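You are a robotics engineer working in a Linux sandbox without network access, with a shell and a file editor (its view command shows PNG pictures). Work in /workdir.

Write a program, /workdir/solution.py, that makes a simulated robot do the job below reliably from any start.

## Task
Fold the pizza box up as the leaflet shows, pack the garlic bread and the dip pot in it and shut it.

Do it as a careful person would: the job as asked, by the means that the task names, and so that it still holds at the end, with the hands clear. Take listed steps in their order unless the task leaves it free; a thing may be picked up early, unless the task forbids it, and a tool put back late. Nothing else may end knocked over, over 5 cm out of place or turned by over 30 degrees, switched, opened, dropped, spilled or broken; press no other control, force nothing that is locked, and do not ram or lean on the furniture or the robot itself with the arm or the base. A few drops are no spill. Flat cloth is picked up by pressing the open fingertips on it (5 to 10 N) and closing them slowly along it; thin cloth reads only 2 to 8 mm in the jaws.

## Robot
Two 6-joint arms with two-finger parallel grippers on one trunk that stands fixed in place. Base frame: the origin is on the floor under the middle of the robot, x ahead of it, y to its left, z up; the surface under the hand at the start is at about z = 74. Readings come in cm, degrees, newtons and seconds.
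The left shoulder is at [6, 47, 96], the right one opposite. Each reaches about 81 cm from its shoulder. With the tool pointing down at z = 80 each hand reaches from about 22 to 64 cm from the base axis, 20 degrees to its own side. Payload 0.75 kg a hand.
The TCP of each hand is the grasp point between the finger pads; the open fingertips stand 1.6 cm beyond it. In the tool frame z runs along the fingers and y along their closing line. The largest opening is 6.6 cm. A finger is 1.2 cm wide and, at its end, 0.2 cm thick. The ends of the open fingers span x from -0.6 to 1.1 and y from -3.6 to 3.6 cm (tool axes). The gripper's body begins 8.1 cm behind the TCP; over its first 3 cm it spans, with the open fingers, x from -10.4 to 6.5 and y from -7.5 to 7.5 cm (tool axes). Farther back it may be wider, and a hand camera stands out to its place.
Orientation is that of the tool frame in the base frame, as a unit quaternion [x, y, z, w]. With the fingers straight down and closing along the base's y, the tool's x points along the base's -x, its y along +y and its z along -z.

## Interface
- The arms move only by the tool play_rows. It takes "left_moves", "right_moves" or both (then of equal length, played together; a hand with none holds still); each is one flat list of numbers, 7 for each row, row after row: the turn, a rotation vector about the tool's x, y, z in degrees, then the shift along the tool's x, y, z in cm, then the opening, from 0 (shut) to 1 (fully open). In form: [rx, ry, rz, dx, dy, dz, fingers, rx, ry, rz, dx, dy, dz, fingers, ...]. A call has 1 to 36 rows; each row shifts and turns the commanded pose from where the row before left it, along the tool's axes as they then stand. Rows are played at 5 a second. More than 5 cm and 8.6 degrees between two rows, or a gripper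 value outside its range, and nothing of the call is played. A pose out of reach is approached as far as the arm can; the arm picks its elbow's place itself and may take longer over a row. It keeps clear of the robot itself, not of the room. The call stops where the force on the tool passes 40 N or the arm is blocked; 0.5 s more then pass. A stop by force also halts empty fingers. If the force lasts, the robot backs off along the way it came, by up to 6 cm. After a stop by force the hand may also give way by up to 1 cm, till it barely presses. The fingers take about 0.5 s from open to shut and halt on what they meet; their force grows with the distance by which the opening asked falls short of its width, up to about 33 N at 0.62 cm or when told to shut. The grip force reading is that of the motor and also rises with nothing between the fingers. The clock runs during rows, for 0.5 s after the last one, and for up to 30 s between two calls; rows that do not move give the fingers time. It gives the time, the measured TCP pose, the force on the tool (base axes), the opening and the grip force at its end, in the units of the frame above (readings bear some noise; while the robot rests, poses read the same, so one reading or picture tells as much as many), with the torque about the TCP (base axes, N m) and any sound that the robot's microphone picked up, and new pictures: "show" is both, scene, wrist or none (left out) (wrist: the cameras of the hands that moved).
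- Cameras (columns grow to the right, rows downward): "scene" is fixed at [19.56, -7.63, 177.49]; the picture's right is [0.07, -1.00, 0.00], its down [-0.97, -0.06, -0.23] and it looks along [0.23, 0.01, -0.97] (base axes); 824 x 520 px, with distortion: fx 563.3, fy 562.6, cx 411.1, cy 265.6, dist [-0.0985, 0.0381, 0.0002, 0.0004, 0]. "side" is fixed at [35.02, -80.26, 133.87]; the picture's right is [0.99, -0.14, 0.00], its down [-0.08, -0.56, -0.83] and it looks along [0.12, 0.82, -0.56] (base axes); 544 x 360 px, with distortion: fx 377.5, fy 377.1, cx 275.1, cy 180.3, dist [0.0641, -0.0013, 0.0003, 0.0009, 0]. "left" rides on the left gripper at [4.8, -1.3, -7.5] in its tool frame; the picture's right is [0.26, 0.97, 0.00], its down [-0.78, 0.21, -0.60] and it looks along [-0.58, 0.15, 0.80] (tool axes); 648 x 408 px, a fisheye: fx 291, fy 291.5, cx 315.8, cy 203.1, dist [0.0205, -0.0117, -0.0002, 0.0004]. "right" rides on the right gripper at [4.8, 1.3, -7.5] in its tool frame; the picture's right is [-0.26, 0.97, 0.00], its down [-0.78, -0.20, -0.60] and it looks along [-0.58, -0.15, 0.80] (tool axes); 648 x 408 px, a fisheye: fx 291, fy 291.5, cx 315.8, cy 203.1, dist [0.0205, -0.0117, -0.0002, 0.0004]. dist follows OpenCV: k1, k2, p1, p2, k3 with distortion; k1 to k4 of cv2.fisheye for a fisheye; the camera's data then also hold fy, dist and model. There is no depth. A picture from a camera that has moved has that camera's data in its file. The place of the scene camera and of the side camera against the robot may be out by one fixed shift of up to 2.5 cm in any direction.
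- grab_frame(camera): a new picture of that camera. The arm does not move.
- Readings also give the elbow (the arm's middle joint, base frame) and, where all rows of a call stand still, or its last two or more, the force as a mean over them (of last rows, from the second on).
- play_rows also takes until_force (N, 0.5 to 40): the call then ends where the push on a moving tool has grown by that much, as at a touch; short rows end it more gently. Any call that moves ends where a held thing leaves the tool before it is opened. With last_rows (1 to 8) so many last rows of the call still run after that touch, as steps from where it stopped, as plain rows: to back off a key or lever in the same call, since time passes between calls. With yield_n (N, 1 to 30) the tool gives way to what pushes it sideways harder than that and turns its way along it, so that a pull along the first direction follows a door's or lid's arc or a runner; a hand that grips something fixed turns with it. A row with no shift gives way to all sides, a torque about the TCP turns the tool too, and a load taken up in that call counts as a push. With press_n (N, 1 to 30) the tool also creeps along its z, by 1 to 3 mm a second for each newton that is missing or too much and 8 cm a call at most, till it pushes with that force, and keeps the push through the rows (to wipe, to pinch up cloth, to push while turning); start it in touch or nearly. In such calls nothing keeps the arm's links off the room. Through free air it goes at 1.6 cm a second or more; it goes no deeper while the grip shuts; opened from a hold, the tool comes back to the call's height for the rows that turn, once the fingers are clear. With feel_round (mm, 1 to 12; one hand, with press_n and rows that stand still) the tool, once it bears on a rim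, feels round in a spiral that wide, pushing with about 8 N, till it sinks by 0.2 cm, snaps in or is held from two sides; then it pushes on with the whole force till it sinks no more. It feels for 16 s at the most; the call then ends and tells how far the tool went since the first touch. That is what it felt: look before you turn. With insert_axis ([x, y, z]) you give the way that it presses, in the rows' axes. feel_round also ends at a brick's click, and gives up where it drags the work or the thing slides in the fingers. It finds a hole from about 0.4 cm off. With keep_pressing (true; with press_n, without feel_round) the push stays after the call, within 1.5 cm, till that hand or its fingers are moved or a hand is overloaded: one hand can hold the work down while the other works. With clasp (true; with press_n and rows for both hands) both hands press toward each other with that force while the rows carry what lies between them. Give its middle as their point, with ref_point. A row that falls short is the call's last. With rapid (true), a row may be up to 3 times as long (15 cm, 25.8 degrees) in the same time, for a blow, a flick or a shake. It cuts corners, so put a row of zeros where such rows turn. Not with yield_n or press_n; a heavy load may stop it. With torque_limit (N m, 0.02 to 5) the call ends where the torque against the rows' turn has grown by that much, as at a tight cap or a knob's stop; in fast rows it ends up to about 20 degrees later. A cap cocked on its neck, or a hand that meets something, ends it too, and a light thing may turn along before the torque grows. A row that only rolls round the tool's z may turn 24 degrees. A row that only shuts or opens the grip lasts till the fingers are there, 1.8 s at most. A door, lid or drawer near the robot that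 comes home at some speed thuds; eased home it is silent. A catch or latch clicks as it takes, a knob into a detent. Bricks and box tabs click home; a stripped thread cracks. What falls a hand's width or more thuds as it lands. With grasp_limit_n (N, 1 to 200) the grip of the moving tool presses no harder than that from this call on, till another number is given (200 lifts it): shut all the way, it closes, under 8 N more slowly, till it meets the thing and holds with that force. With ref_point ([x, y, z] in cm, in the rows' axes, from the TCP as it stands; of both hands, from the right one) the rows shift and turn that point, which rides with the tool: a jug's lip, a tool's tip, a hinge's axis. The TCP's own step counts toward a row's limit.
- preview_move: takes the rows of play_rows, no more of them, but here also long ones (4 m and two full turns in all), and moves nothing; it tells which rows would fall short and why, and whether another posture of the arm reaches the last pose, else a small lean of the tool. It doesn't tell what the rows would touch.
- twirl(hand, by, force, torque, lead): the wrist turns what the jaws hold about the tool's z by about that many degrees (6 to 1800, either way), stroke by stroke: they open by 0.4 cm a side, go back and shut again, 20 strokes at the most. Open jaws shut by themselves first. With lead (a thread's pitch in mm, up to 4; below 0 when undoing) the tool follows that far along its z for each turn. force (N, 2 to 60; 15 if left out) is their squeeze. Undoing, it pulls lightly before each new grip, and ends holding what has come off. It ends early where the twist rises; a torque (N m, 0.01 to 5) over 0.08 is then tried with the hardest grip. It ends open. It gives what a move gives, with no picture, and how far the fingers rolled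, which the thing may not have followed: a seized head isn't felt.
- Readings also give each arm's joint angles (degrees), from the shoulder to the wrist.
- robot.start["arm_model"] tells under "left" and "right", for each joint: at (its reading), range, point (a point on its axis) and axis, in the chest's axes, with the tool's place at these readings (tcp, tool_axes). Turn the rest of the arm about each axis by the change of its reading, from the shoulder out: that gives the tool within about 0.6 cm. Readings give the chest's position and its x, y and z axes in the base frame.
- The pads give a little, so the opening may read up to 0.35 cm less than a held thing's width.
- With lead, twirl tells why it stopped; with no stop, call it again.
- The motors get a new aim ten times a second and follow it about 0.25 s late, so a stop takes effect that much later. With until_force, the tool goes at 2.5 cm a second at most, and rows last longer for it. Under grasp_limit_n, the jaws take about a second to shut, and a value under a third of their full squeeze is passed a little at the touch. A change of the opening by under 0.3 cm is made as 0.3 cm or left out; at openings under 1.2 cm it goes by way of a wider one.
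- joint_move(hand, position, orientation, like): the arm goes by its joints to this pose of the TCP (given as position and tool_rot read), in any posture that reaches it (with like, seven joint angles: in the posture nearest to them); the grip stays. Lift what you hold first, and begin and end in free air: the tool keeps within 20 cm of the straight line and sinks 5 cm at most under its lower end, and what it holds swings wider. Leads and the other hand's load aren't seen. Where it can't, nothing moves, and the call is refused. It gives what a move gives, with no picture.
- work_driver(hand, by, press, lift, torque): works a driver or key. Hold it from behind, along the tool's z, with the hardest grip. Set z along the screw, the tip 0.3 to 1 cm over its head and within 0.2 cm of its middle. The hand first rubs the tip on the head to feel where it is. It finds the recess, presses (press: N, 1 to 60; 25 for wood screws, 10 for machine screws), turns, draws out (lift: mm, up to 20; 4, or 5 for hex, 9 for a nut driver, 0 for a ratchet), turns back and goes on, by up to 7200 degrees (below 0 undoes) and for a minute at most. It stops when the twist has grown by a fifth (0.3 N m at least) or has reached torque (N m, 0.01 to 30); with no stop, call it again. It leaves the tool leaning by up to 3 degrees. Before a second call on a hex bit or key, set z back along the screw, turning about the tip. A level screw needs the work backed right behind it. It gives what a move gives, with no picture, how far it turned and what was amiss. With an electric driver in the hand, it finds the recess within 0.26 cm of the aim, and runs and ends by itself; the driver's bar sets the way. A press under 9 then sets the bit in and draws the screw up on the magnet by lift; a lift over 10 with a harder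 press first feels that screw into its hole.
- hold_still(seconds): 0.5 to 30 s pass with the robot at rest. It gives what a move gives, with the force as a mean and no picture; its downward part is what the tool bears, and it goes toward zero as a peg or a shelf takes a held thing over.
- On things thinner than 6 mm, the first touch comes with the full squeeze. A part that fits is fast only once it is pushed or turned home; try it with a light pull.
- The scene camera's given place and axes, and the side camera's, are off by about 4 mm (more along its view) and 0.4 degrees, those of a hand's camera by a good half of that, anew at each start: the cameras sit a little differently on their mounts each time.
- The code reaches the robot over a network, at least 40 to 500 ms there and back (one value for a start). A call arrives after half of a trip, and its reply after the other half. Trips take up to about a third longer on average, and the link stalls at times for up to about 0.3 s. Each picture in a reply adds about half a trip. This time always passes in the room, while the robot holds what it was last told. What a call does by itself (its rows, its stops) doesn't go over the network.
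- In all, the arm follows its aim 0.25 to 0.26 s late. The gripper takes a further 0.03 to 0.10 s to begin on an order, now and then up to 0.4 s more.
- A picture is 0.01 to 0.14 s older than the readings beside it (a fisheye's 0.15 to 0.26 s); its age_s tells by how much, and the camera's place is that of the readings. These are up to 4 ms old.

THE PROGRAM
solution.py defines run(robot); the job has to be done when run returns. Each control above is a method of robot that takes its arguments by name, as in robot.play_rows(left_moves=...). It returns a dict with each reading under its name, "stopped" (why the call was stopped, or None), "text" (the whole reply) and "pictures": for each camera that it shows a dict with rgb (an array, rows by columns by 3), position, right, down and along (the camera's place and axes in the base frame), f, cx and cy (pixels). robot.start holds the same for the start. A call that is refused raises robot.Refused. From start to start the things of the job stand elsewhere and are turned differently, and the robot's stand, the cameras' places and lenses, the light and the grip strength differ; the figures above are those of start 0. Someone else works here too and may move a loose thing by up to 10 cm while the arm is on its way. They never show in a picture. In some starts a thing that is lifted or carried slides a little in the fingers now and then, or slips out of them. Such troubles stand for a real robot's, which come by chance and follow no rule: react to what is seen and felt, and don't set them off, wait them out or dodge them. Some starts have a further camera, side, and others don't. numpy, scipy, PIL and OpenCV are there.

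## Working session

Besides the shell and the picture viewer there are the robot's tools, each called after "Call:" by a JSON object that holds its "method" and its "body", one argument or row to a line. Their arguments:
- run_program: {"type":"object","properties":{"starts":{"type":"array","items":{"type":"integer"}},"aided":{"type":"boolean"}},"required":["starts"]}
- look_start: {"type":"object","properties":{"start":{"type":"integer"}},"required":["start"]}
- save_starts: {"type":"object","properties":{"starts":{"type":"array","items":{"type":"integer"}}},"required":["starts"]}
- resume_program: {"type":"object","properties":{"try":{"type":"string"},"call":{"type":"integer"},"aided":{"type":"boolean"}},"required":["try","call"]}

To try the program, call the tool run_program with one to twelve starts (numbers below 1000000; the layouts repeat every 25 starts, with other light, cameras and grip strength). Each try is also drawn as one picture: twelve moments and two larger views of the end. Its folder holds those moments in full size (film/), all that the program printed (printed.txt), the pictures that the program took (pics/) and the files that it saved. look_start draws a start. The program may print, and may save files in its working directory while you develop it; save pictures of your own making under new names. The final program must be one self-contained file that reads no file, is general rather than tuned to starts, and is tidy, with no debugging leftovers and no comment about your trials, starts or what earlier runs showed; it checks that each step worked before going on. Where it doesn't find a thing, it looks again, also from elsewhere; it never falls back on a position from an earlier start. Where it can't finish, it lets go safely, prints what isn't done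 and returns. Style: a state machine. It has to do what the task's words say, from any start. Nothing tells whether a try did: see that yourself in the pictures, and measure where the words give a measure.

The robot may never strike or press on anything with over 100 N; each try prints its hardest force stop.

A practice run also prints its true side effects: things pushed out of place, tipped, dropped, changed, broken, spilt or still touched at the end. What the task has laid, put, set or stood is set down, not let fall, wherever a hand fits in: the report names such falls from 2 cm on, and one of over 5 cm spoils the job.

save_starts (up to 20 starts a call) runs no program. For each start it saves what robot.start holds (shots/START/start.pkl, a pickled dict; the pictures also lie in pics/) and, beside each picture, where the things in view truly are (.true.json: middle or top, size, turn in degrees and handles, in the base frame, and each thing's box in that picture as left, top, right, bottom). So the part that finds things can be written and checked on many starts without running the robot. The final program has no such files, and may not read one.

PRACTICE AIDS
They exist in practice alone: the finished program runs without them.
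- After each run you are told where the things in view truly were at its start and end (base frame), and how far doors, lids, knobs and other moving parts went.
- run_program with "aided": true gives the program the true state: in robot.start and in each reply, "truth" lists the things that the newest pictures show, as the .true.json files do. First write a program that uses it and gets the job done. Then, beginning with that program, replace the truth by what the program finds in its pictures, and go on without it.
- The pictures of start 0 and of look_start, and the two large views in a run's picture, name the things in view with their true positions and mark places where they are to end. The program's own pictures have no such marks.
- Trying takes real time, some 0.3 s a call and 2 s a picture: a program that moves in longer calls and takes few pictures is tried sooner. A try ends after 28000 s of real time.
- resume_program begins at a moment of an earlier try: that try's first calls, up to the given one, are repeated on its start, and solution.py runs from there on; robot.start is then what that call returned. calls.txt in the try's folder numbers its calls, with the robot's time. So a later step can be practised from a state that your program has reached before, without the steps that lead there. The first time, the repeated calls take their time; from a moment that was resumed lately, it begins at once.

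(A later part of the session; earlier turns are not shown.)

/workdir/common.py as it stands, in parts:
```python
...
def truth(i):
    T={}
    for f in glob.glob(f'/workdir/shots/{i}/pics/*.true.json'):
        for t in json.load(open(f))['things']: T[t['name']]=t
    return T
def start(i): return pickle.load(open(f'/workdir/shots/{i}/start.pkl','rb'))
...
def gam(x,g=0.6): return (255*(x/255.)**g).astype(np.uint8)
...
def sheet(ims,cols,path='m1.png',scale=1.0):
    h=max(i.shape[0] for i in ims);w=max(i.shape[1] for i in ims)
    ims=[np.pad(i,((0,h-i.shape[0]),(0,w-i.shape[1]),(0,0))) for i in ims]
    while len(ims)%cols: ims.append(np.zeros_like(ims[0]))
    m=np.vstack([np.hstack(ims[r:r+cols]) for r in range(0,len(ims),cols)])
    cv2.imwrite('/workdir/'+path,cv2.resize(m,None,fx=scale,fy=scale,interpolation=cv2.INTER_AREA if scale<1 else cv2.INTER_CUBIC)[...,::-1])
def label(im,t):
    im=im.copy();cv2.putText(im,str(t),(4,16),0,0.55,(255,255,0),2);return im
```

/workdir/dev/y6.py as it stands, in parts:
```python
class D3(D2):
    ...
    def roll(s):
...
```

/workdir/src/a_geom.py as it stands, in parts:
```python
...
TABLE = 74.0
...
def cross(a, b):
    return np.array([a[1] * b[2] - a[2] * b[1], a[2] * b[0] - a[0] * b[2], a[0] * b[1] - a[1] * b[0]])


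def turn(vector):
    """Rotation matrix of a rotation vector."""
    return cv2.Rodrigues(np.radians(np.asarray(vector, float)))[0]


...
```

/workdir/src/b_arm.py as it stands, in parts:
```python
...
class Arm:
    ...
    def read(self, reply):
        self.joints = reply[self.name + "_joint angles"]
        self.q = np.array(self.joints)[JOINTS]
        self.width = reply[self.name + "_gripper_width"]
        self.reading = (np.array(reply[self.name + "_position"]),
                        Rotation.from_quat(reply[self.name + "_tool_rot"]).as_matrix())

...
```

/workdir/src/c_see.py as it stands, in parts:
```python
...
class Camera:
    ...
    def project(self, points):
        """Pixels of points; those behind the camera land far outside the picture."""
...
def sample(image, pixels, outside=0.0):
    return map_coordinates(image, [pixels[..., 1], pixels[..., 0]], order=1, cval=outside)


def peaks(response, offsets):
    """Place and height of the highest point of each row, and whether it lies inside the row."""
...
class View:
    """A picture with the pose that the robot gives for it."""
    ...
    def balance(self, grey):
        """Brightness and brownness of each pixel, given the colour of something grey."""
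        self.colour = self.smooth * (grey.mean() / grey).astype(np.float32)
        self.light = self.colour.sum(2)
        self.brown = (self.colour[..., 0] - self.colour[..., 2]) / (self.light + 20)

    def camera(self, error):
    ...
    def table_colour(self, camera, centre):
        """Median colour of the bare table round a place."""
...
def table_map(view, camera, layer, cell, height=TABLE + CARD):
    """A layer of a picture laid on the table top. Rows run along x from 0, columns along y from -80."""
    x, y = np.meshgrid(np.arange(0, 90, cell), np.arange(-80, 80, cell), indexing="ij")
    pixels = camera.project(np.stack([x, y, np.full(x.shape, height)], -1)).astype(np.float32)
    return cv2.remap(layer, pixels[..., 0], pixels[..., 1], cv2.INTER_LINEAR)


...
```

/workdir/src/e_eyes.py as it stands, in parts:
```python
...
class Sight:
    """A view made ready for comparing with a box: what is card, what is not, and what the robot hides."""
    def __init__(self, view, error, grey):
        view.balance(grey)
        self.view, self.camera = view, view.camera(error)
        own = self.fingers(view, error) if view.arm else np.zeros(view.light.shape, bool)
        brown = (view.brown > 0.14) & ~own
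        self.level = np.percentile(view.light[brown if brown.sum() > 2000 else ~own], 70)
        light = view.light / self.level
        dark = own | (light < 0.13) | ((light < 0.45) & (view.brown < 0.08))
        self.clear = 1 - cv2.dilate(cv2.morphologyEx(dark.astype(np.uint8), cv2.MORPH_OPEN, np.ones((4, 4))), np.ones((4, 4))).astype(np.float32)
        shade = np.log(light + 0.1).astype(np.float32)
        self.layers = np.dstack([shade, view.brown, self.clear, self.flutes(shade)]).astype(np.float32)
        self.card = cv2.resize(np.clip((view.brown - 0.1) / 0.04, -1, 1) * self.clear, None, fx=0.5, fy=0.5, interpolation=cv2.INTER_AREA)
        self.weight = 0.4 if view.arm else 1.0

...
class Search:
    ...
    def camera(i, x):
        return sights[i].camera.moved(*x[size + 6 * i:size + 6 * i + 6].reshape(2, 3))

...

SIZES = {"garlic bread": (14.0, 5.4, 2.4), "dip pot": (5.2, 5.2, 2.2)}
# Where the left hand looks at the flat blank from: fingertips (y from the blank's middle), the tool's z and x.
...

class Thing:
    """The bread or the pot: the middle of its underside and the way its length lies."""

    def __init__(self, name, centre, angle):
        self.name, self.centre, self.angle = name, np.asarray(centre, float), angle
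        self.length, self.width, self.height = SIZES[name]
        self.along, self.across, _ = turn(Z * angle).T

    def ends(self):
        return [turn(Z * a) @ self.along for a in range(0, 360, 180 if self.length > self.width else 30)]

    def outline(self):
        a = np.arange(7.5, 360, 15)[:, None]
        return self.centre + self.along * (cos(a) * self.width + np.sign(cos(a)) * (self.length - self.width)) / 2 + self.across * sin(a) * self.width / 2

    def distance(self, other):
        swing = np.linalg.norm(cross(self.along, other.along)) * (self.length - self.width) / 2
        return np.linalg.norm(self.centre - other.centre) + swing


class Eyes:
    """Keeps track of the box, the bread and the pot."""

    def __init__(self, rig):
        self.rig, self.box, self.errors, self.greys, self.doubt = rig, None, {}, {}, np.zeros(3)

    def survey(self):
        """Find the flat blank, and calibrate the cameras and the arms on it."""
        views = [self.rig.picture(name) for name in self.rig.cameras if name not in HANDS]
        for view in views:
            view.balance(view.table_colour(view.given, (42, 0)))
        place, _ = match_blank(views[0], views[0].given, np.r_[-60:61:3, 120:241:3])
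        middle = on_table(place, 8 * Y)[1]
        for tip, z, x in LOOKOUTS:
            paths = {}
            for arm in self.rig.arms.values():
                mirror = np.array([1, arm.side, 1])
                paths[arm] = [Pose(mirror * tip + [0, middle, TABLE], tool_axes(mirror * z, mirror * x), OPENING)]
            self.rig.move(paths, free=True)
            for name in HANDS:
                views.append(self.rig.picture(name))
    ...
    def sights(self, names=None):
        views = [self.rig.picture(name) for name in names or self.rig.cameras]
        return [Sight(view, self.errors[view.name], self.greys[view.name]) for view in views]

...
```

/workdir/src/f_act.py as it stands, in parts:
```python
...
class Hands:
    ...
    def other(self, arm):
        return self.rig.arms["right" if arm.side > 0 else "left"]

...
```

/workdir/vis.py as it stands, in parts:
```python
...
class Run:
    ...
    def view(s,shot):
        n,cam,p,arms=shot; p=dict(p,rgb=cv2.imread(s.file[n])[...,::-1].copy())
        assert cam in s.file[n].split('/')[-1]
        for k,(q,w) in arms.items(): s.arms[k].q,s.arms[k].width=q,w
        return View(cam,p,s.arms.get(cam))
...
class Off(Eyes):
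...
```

```bash
cd /workdir; python3 - <<'E'
s=open('src/e_eyes.py').read()
a=s.index("class Thing:"); b=s.index("class Eyes:")
s=s[:a]+'''class Thing:
    """The bread or the pot: the middle of its underside and the way its length lies."""

    def __init__(self, name, centre, angle):
        self.name, self.centre, self.angle = name, np.asarray(centre, float), angle
        self.length, self.width, self.squareness, self.level = SHAPES[name]
        self.along, self.across, _ = turn(Z * angle).T

    def ends(self):
        return [turn(Z * a) @ self.along for a in range(0, 360, 180 if self.length > self.width else 30)]

    def outline(self):
        """Points round its coloured part, anticlockwise."""
        a = np.arange(2.5, 360, 5)[:, None]
        x, y = (np.sign(f(a)) * np.abs(f(a)) ** (2 / self.squareness) for f in (cos, sin))
        return self.centre + self.level * Z + self.along * x * self.length / 2 + self.across * y * self.width / 2

    def distance(self, other):
        swing = np.linalg.norm(cross(self.along, other.along)) * (self.length - self.width) / 2
        return np.linalg.norm(self.centre - other.centre) + swing


def tint(view, name):
    """How much each pixel has of the thing's colour: over 0 where it is the thing's rather than the card's or the table's."""
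    if name == "dip pot":
        return ((view.colour[..., 1] - view.colour[..., 0]) / (view.light + 20) - 0.055) / 0.035
    return (view.brown - 0.185) / 0.025


def spot_thing(sight, name):
    """Where the thing's shape fits its colour best, and how well."""
    cell, half = 0.4, 24
    evidence = (np.clip(tint(sight.view, name), -1, 1) * sight.clear).astype(np.float32)
    evidence = table_map(sight.view, sight.camera, evidence, cell, TABLE + SHAPES[name][3])
    best = (-np.inf, None)
    for angle in range(0, 180, 6) if name == "garlic bread" else (0,):
        shape = np.zeros((2 * half + 1, 2 * half + 1), np.uint8)
        cv2.fillPoly(shape, [np.round((Thing(name, 0 * X, angle).outline()[:, 1::-1] / cell + half) * 16).astype(np.int32)], 1, shift=4)
        ring = cv2.dilate(shape, np.ones((7, 7), np.uint8)) - shape
        pattern = (0.65 * shape / shape.sum() - 0.35 * ring / ring.sum()).astype(np.float32)
        _, fit, _, (j, i) = cv2.minMaxLoc(cv2.matchTemplate(evidence, pattern, cv2.TM_CCORR))
        if fit > best[0]:
            best = (fit, Thing(name, [(i + half) * cell, (j + half) * cell - 80, TABLE], angle))
    return best[::-1]


def fit_thing(sight, thing):
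    """Move the thing till its outline lies on the edge of its colour. Also gives the share of the outline that does."""
    layer, share = np.clip(tint(sight.view, thing.name), -4, 2), 0.0
    for reach in (1.2, 0.6, 0.3):
        points = thing.outline()
        tangents = np.roll(points, -1, 0) - np.roll(points, 1, 0)
        tangents /= np.linalg.norm(tangents, axis=1, keepdims=True)
        outs, offsets = np.cross(tangents, Z), np.linspace(-reach - 0.2, reach + 0.2, 8 + int(30 * reach))
        line = sight.camera.project(points[:, None] + offsets[:, None] * outs[:, None])
        gap = round(0.2 / (offsets[1] - offsets[0]))
        values, seen = sample(layer, line), sample(sight.clear, line).min(1) > 0.5
        offset, height, good = peaks((values[:, :-2 * gap] - values[:, 2 * gap:]) * (values[:, :-2 * gap] > -0.5), offsets[gap:-gap])
        good &= seen & (height > 0.8)
        if good.sum() < 15:
            return thing, 0.0
        J = np.c_[outs[:, :2], np.radians(np.cross(points - thing.centre, outs)[:, 2])][good]
        x = least_squares(lambda x: np.r_[J @ x - offset[good], 0.02 * x[:2], 0.005 * x[2]], np.zeros(3), loss="cauchy", f_scale=reach / 3).x
        thing = Thing(thing.name, thing.centre + [*x[:2], 0], thing.angle + x[2])
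        share = np.count_nonzero(np.abs(J @ x - offset[good]) < 0.25) / max(20, seen.sum())
    return thing, share


'''+s[b:]
s=s.replace('SIZES = {"garlic bread": (14.0, 5.4, 2.4), "dip pot": (5.2, 5.2, 2.2)}','''# The coloured part of each thing: length, width, squareness and height over its underside.
SHAPES = {"garlic bread": (14.0, 5.2, 2.8, 0.9), "dip pot": (4.3, 4.3, 2.0, 2.2)}''')
open('src/e_eyes.py','w').write(s)
E
cat > o21.py <<'E'
exec(open('vis.py').read())
D=[]
for name in ('109_start9','109_start7','107_start2','107_start5','107_start6','109_start10'):
    r=Run(name); e=Off(r); last=None
    for L in r.looks:
        if L['kind']!='find' or L['where']=='carry' and not L['arm']: continue
        e.L=L; s=e.sights()[0]; t=L['truth'][L['name']]; th=Thing(L['name'],np.r_[np.array(t['centre'][:2])+L['shift'],t['foot_top_z'][0]],t['yaw']); D.append((name,L,s,th))
for name,L,s,th in D:
    g,fit=spot_thing(s,L['name']); g.centre[2]=th.centre[2]; h,share=fit_thing(s,g); f=lambda g:'%5.2f %5.2f %4.1f'%((g.centre-th.centre)@th.along,(g.centre-th.centre)@th.across,(g.angle-th.angle+90)%180-90 if 'bread' in g.name else 0)
    if 'v' in sys.argv or 'start9' in name or 'start7' in name or share<.8 or fit<.6: print(name,L['n'],L['name'][:3],s.view.name,'%.2f'%fit,f(g),'| %.2f'%share,f(h))
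# shape fit
for nm in SHAPES:
    best=None
    for d in itertools.product((-.3,0,.3),(-.2,0,.2),(-.3,0,.3),(-.3,0,.3)) if 'bread' in nm else [(a,a,0,b) for a in(-.2,-.1,0,.1) for b in(-.1,0,.1)]:
        old=SHAPES[nm]; SHAPES[nm]=tuple(np.add(old,d)); E=[]
        for name,L,s,th in D:
            if th.name==nm and s.view.arm:
                t=Thing(nm,th.centre,th.angle); h,share=fit_thing(s,t); P=h.outline(); T=np.roll(P,-1,0)-np.roll(P,1,0); O=np.cross(T/np.linalg.norm(T,axis=1)[:,None],Z); off=np.linspace(-.7,.7,29)
                line=s.camera.project(P[:,None]+off[:,None]*O[:,None]); v=sample(np.clip(tint(s.view,nm),-4,2),line); o,hh,g=peaks(v[:,:-4]-v[:,4:],off[2:-2]); g&=(hh>.8)&(sample(s.clear,line).min(1)>.5)
                E.append((np.abs(o[g]).mean(),np.linalg.norm(h.centre-th.centre)))
        c=np.mean(E,0); best=min(best or (9,),(c[0]+.3*c[1],c[0],c[1],SHAPES[nm])); SHAPES[nm]=old
    print(nm,np.round(best[:3],3).tolist(),np.round(best[3],2).tolist())
E
python3 o21.py
```

```text
109_start9 21 gar scene 0.78  0.13 -0.09  1.0 | 0.86  0.00 -0.04  1.6
109_start9 27 gar left 0.63  0.13 -0.09  1.0 | 1.00 -0.06 -0.25 -0.8
109_start9 36 dip scene 0.70 -0.10  0.05  0.0 | 0.89 -0.13 -0.03  0.0
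109_start9 42 dip right 0.67 -0.10  0.05  0.0 | 1.00 -0.03  0.01  0.0
109_start9 481 dip scene 0.68 -0.11  0.02  0.0 | 0.76  0.09 -0.17  0.0
109_start9 486 dip right 0.62 -0.11  0.02  0.0 | 1.00 -0.09 -0.10  0.0
109_start9 494 dip scene 0.69  0.11 -0.10  0.0 | 1.00 -0.01  0.09  0.0
109_start9 499 gar scene 0.79  0.11  0.08  0.0 | 0.93  0.00 -0.03  1.5
109_start9 505 gar left 0.68  0.11 -0.32  0.0 | 1.00 -0.12 -0.31 -0.5
109_start9 513 gar scene 0.79  0.12  0.10 -2.0 | 0.51 -0.22  0.41  0.3
109_start7 21 gar scene 0.80  0.08 -0.33  0.0 | 1.00  0.03 -0.18  0.0
109_start7 25 gar left 0.68 -0.30 -0.20  0.0 | 1.00  0.02 -0.10 -0.4
109_start7 33 dip scene 0.72  0.21  0.05  0.0 | 1.00  0.07  0.05  0.0
109_start7 39 dip right 0.69  0.21  0.05  0.0 | 1.00  0.13  0.07  0.0
109_start7 538 dip scene 0.72  0.08  0.21  0.0 | 1.00 -0.04  0.13  0.0
109_start7 544 dip right 0.39  0.08  0.21  0.0 | 1.00  0.21  0.16  0.0
109_start7 552 dip scene 0.70 -0.25 -0.05  0.0 | 1.00 -0.12 -0.04  0.0
109_start7 557 gar scene 0.84  0.18 -0.09  0.0 | 0.97  0.07 -0.08  1.1
109_start7 563 gar left 0.65 -0.22  0.31  0.0 | 1.00 -0.31  0.09 -0.6
109_start7 571 gar scene 0.83 -0.11  0.08  3.0 | 0.56  0.31 -0.24  2.8
107_start2 39 dip right 0.60  0.19 -0.11  0.0 | 0.92  0.19 -0.02  0.0
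107_start2 500 dip right 0.37 -0.03  0.24  0.0 | 0.00 -0.03  0.24  0.0
107_start2 527 gar scene 0.85 -0.01  0.08 -2.0 | 0.53 -0.35  0.03 -4.1
107_start5 24 gar left 0.58  0.33 -0.26  1.0 | 1.00  0.22 -0.12 -0.5
107_start6 25 gar left 0.57 -0.24 -0.18  3.0 | 0.66 -0.02 -1.00  7.6
109_start10 51 gar scene 0.83 -0.23  0.18  0.0 | 0.68 -0.39  0.38  1.7
garlic bread [0.14, 0.041, 0.329] [14.3, 5.4, 2.8, 0.9]
dip pot [0.072, 0.022, 0.167] [4.3, 4.3, 2.0, 2.3]
```

```bash
cd /workdir; sed -i 's/(14.0, 5.2, 2.8, 0.9), "dip pot": (4.3, 4.3, 2.0, 2.2)/(14.2, 5.4, 2.8, 0.9), "dip pot": (4.3, 4.3, 2.0, 2.25)/' src/e_eyes.py; cat > o22.py <<'E'
exec(open('vis.py').read())
ims=[]
for spec in sys.argv[1].split(','):
    name,n=spec.split('/'); r=Run(name); e=Off(r); e.L=L=min((L for L in r.looks if L['kind']=='find'),key=lambda L:abs(L['n']-int(n)))
    s=e.sights()[0]; t=L['truth'][L['name']]; th=Thing(L['name'],np.r_[np.array(t['centre'][:2])+L['shift'],t['foot_top_z'][0]],t['yaw']); g,fit=spot_thing(s,L['name']); h,share=fit_thing(s,g)
    k=1 if s.view.arm else 4; mid=s.camera.project(th.centre); M=np.array([[k,0,200-k*mid[0]],[0,k,150-k*mid[1]]])
    a=gam(s.view.rgb,.8).copy(); a[s.clear<.5]//=2
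    for im in (a,cv2.cvtColor(np.clip(128+40*tint(s.view,th.name),0,255).astype(np.uint8),cv2.COLOR_GRAY2RGB)):
        im=cv2.warpAffine(im,M,(400,340),flags=cv2.INTER_CUBIC)
        for x,c in ((th,(0,255,255)),(h,(255,0,255))):
            for p in s.camera.project(x.outline()): cv2.circle(im,tuple(np.round(M@[*p,1]).astype(int)),1,c,-1)
        ims.append(label(im,spec))
sheet(ims,4)
E
python3 o22.py 107_start2/500,107_start6/25,107_start2/527,109_start10/51
```

```text
(no output)
```

View /workdir/m1.png

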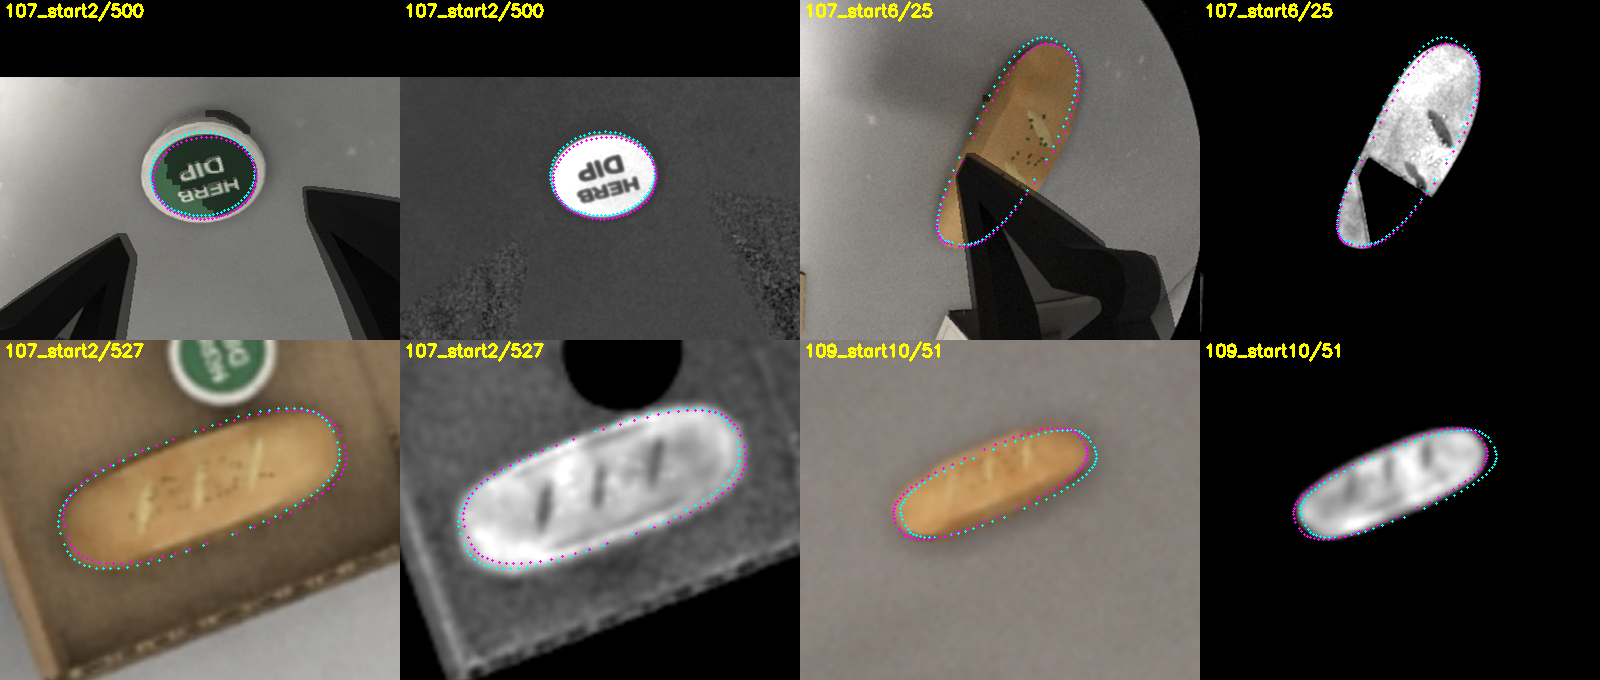

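```bash
cd /workdir; python3 - <<'E'
s=open('src/e_eyes.py').read()
s=s.replace("((light < 0.45) & (view.brown < 0.08))","((light < 0.45) & (view.brown < 0.08) & (view.green < 0.07))")
s=s.replace('((view.colour[..., 1] - view.colour[..., 0]) / (view.light + 20) - 0.055) / 0.035','(view.green - 0.055) / 0.035')
open('src/e_eyes.py','w').write(s)
s=open('src/c_see.py').read()
s=s.replace('''"""Brightness and brownness of each pixel, given the colour of something grey."""
        self.colour = self.smooth * (grey.mean() / grey).astype(np.float32)
        self.light = self.colour.sum(2)
        self.brown = (self.colour[..., 0] - self.colour[..., 2]) / (self.light + 20)
''','''"""How bright, brown and green each pixel is, given the colour of something grey."""
        red, green, blue = cv2.split(self.smooth * (grey.mean() / grey).astype(np.float32))
        self.light = red + green + blue
        self.brown, self.green = (red - blue) / (self.light + 20), (green - red) / (self.light + 20)
''')
open('src/c_see.py','w').write(s)
E
cat > o23.py <<'E'
exec(open('vis.py').read())
for nm in SHAPES:
    out=[]
    for i in range(40):
        S=common.start(i); v=View('scene',S['pictures']['scene'],None); s=Sight(v,np.zeros(6),v.table_colour(v.given,(42,0))); t=common.truth(i).get(nm)
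        g,fit=spot_thing(s,nm); h,share=fit_thing(s,g); d=np.linalg.norm(h.centre[:2]-t['centre'][:2]) if t else -1
        px=s.camera.project(np.array(t['centre'])); s.clear[max(0,int(px[1])-40):int(px[1])+40,max(0,int(px[0])-40):int(px[0])+40]=0; g2,f2=spot_thing(s,nm)
        out.append(f"{i}:{fit:.2f}/{share:.1f}/{f2:.2f}"+(f"!d{d:.0f}" if d>3.5 else ''))
    print(nm,' '.join(out))
for name in ('109_start9','109_start7'):
    r=Run(name); e=Off(r); out=[]
    for L in r.looks[1::3]:
        if L['kind']!='look': continue
        e.L=L
        for s in e.sights():
            for nm in SHAPES:
                g,fit=spot_thing(s,nm); d=np.linalg.norm(g.centre[:2]-L['truth'][nm]['centre'][:2])
                if d>4 and fit>.38: out.append(f"{L['n']}{s.view.name[0]}{nm[0]}:{fit:.2f}/{fit_thing(s,g)[1]:.1f}@{g.centre[0]:.0f},{g.centre[1]:.0f}")
    print(name,' '.join(out))
E
python3 o23.py
```

```text
garlic bread 0:0.81/1.0/0.21 1:0.73/1.0/0.19 2:0.72/1.0/0.17 3:0.21/1.0/0.21 4:0.18/0.0/0.18!d32 5:0.28/0.4/0.28!d55 6:0.71/0.9/0.15 7:0.65/1.0/0.23 8:0.69/0.9/0.16 9:0.74/1.0/0.24 10:0.74/1.0/0.16 11:0.22/0.0/0.22!d42 12:0.79/1.0/0.15 13:0.72/1.0/0.16 14:0.72/1.0/0.20 15:0.38/1.0/0.17 16:0.30/1.0/0.18 17:0.80/1.0/0.19 18:0.31/0.8/0.17 19:0.70/1.0/0.22 20:0.71/1.0/0.16 21:0.83/0.7/0.17 22:0.31/1.0/0.16 23:0.64/0.9/0.27 24:0.79/1.0/0.23 25:0.73/1.0/0.20 26:0.84/0.8/0.18 27:0.71/1.0/0.16 28:0.77/1.0/0.18 29:0.43/1.0/0.17 30:0.65/1.0/0.23 31:0.78/1.0/0.18 32:0.73/1.0/0.17 33:0.24/1.0/0.19 34:0.77/1.0/0.17 35:0.67/1.0/0.17 36:0.30/0.6/0.23 37:0.74/1.0/0.16 38:0.56/1.0/0.18 39:0.68/0.9/0.17
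dip pot 0:0.22/0.0/0.18 1:0.75/1.0/0.17 2:0.39/0.8/0.17 3:0.66/1.0/0.17 4:0.73/0.9/0.17 5:0.70/1.0/0.21 6:0.70/1.0/0.17 7:0.60/1.0/0.18 8:0.71/1.0/0.19 9:0.71/1.0/0.17 10:0.71/1.0/0.16 11:0.72/1.0/0.18 12:0.66/1.0/0.22 13:0.66/0.6/0.17 14:0.69/0.9/0.21 15:0.73/1.0/0.21 16:0.72/1.0/0.19 17:0.59/0.8/0.17 18:0.77/1.0/0.19 19:0.69/0.8/0.17 20:0.18/0.0/0.18!d24 21:0.67/1.0/0.16 22:0.72/1.0/0.17 23:0.79/1.0/0.18 24:0.68/1.0/0.17 25:0.64/1.0/0.25 26:0.48/1.0/0.17 27:0.73/0.9/0.18 28:0.76/1.0/0.19 29:0.60/1.0/0.19 30:0.75/1.0/0.19 31:0.66/1.0/0.17 32:0.68/1.0/0.20 33:0.73/1.0/0.20 34:0.75/1.0/0.17 35:0.73/1.0/0.17 36:0.76/1.0/0.17 37:0.18/0.0/0.18!d17 38:0.73/1.0/0.22 39:0.74/1.0/0.18
109_start9 117ld:0.39/0.0@26,-65 205lg:0.44/0.3@45,2 232lg:0.50/0.3@24,0 282lg:0.39/0.4@44,-11 326lg:0.66/0.2@42,-10 398lg:0.58/0.4@44,-14 429lg:0.53/0.5@50,-11 457lg:0.48/0.4@43,-10 480lg:0.61/0.3@47,-16 538rg:0.46/0.4@38,10 538lg:0.51/0.4@40,-7
109_start7 50sg:0.44/0.4@77,-6 261rg:0.61/0.6@53,52 261lg:0.53/0.3@21,13 313ld:0.39/0.0@38,-59 386rg:0.64/0.4@54,52 386lg:0.40/0.4@30,9 410lg:0.58/0.3@42,-15 433lg:0.42/0.4@31,4 464lg:0.71/0.4@46,-26 493lg:0.68/0.4@45,-26 521lg:0.61/0.3@46,-14 575lg:0.56/0.3@40,-16 605sg:0.50/0.4@39,4 605lg:0.52/0.3@48,-30
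```

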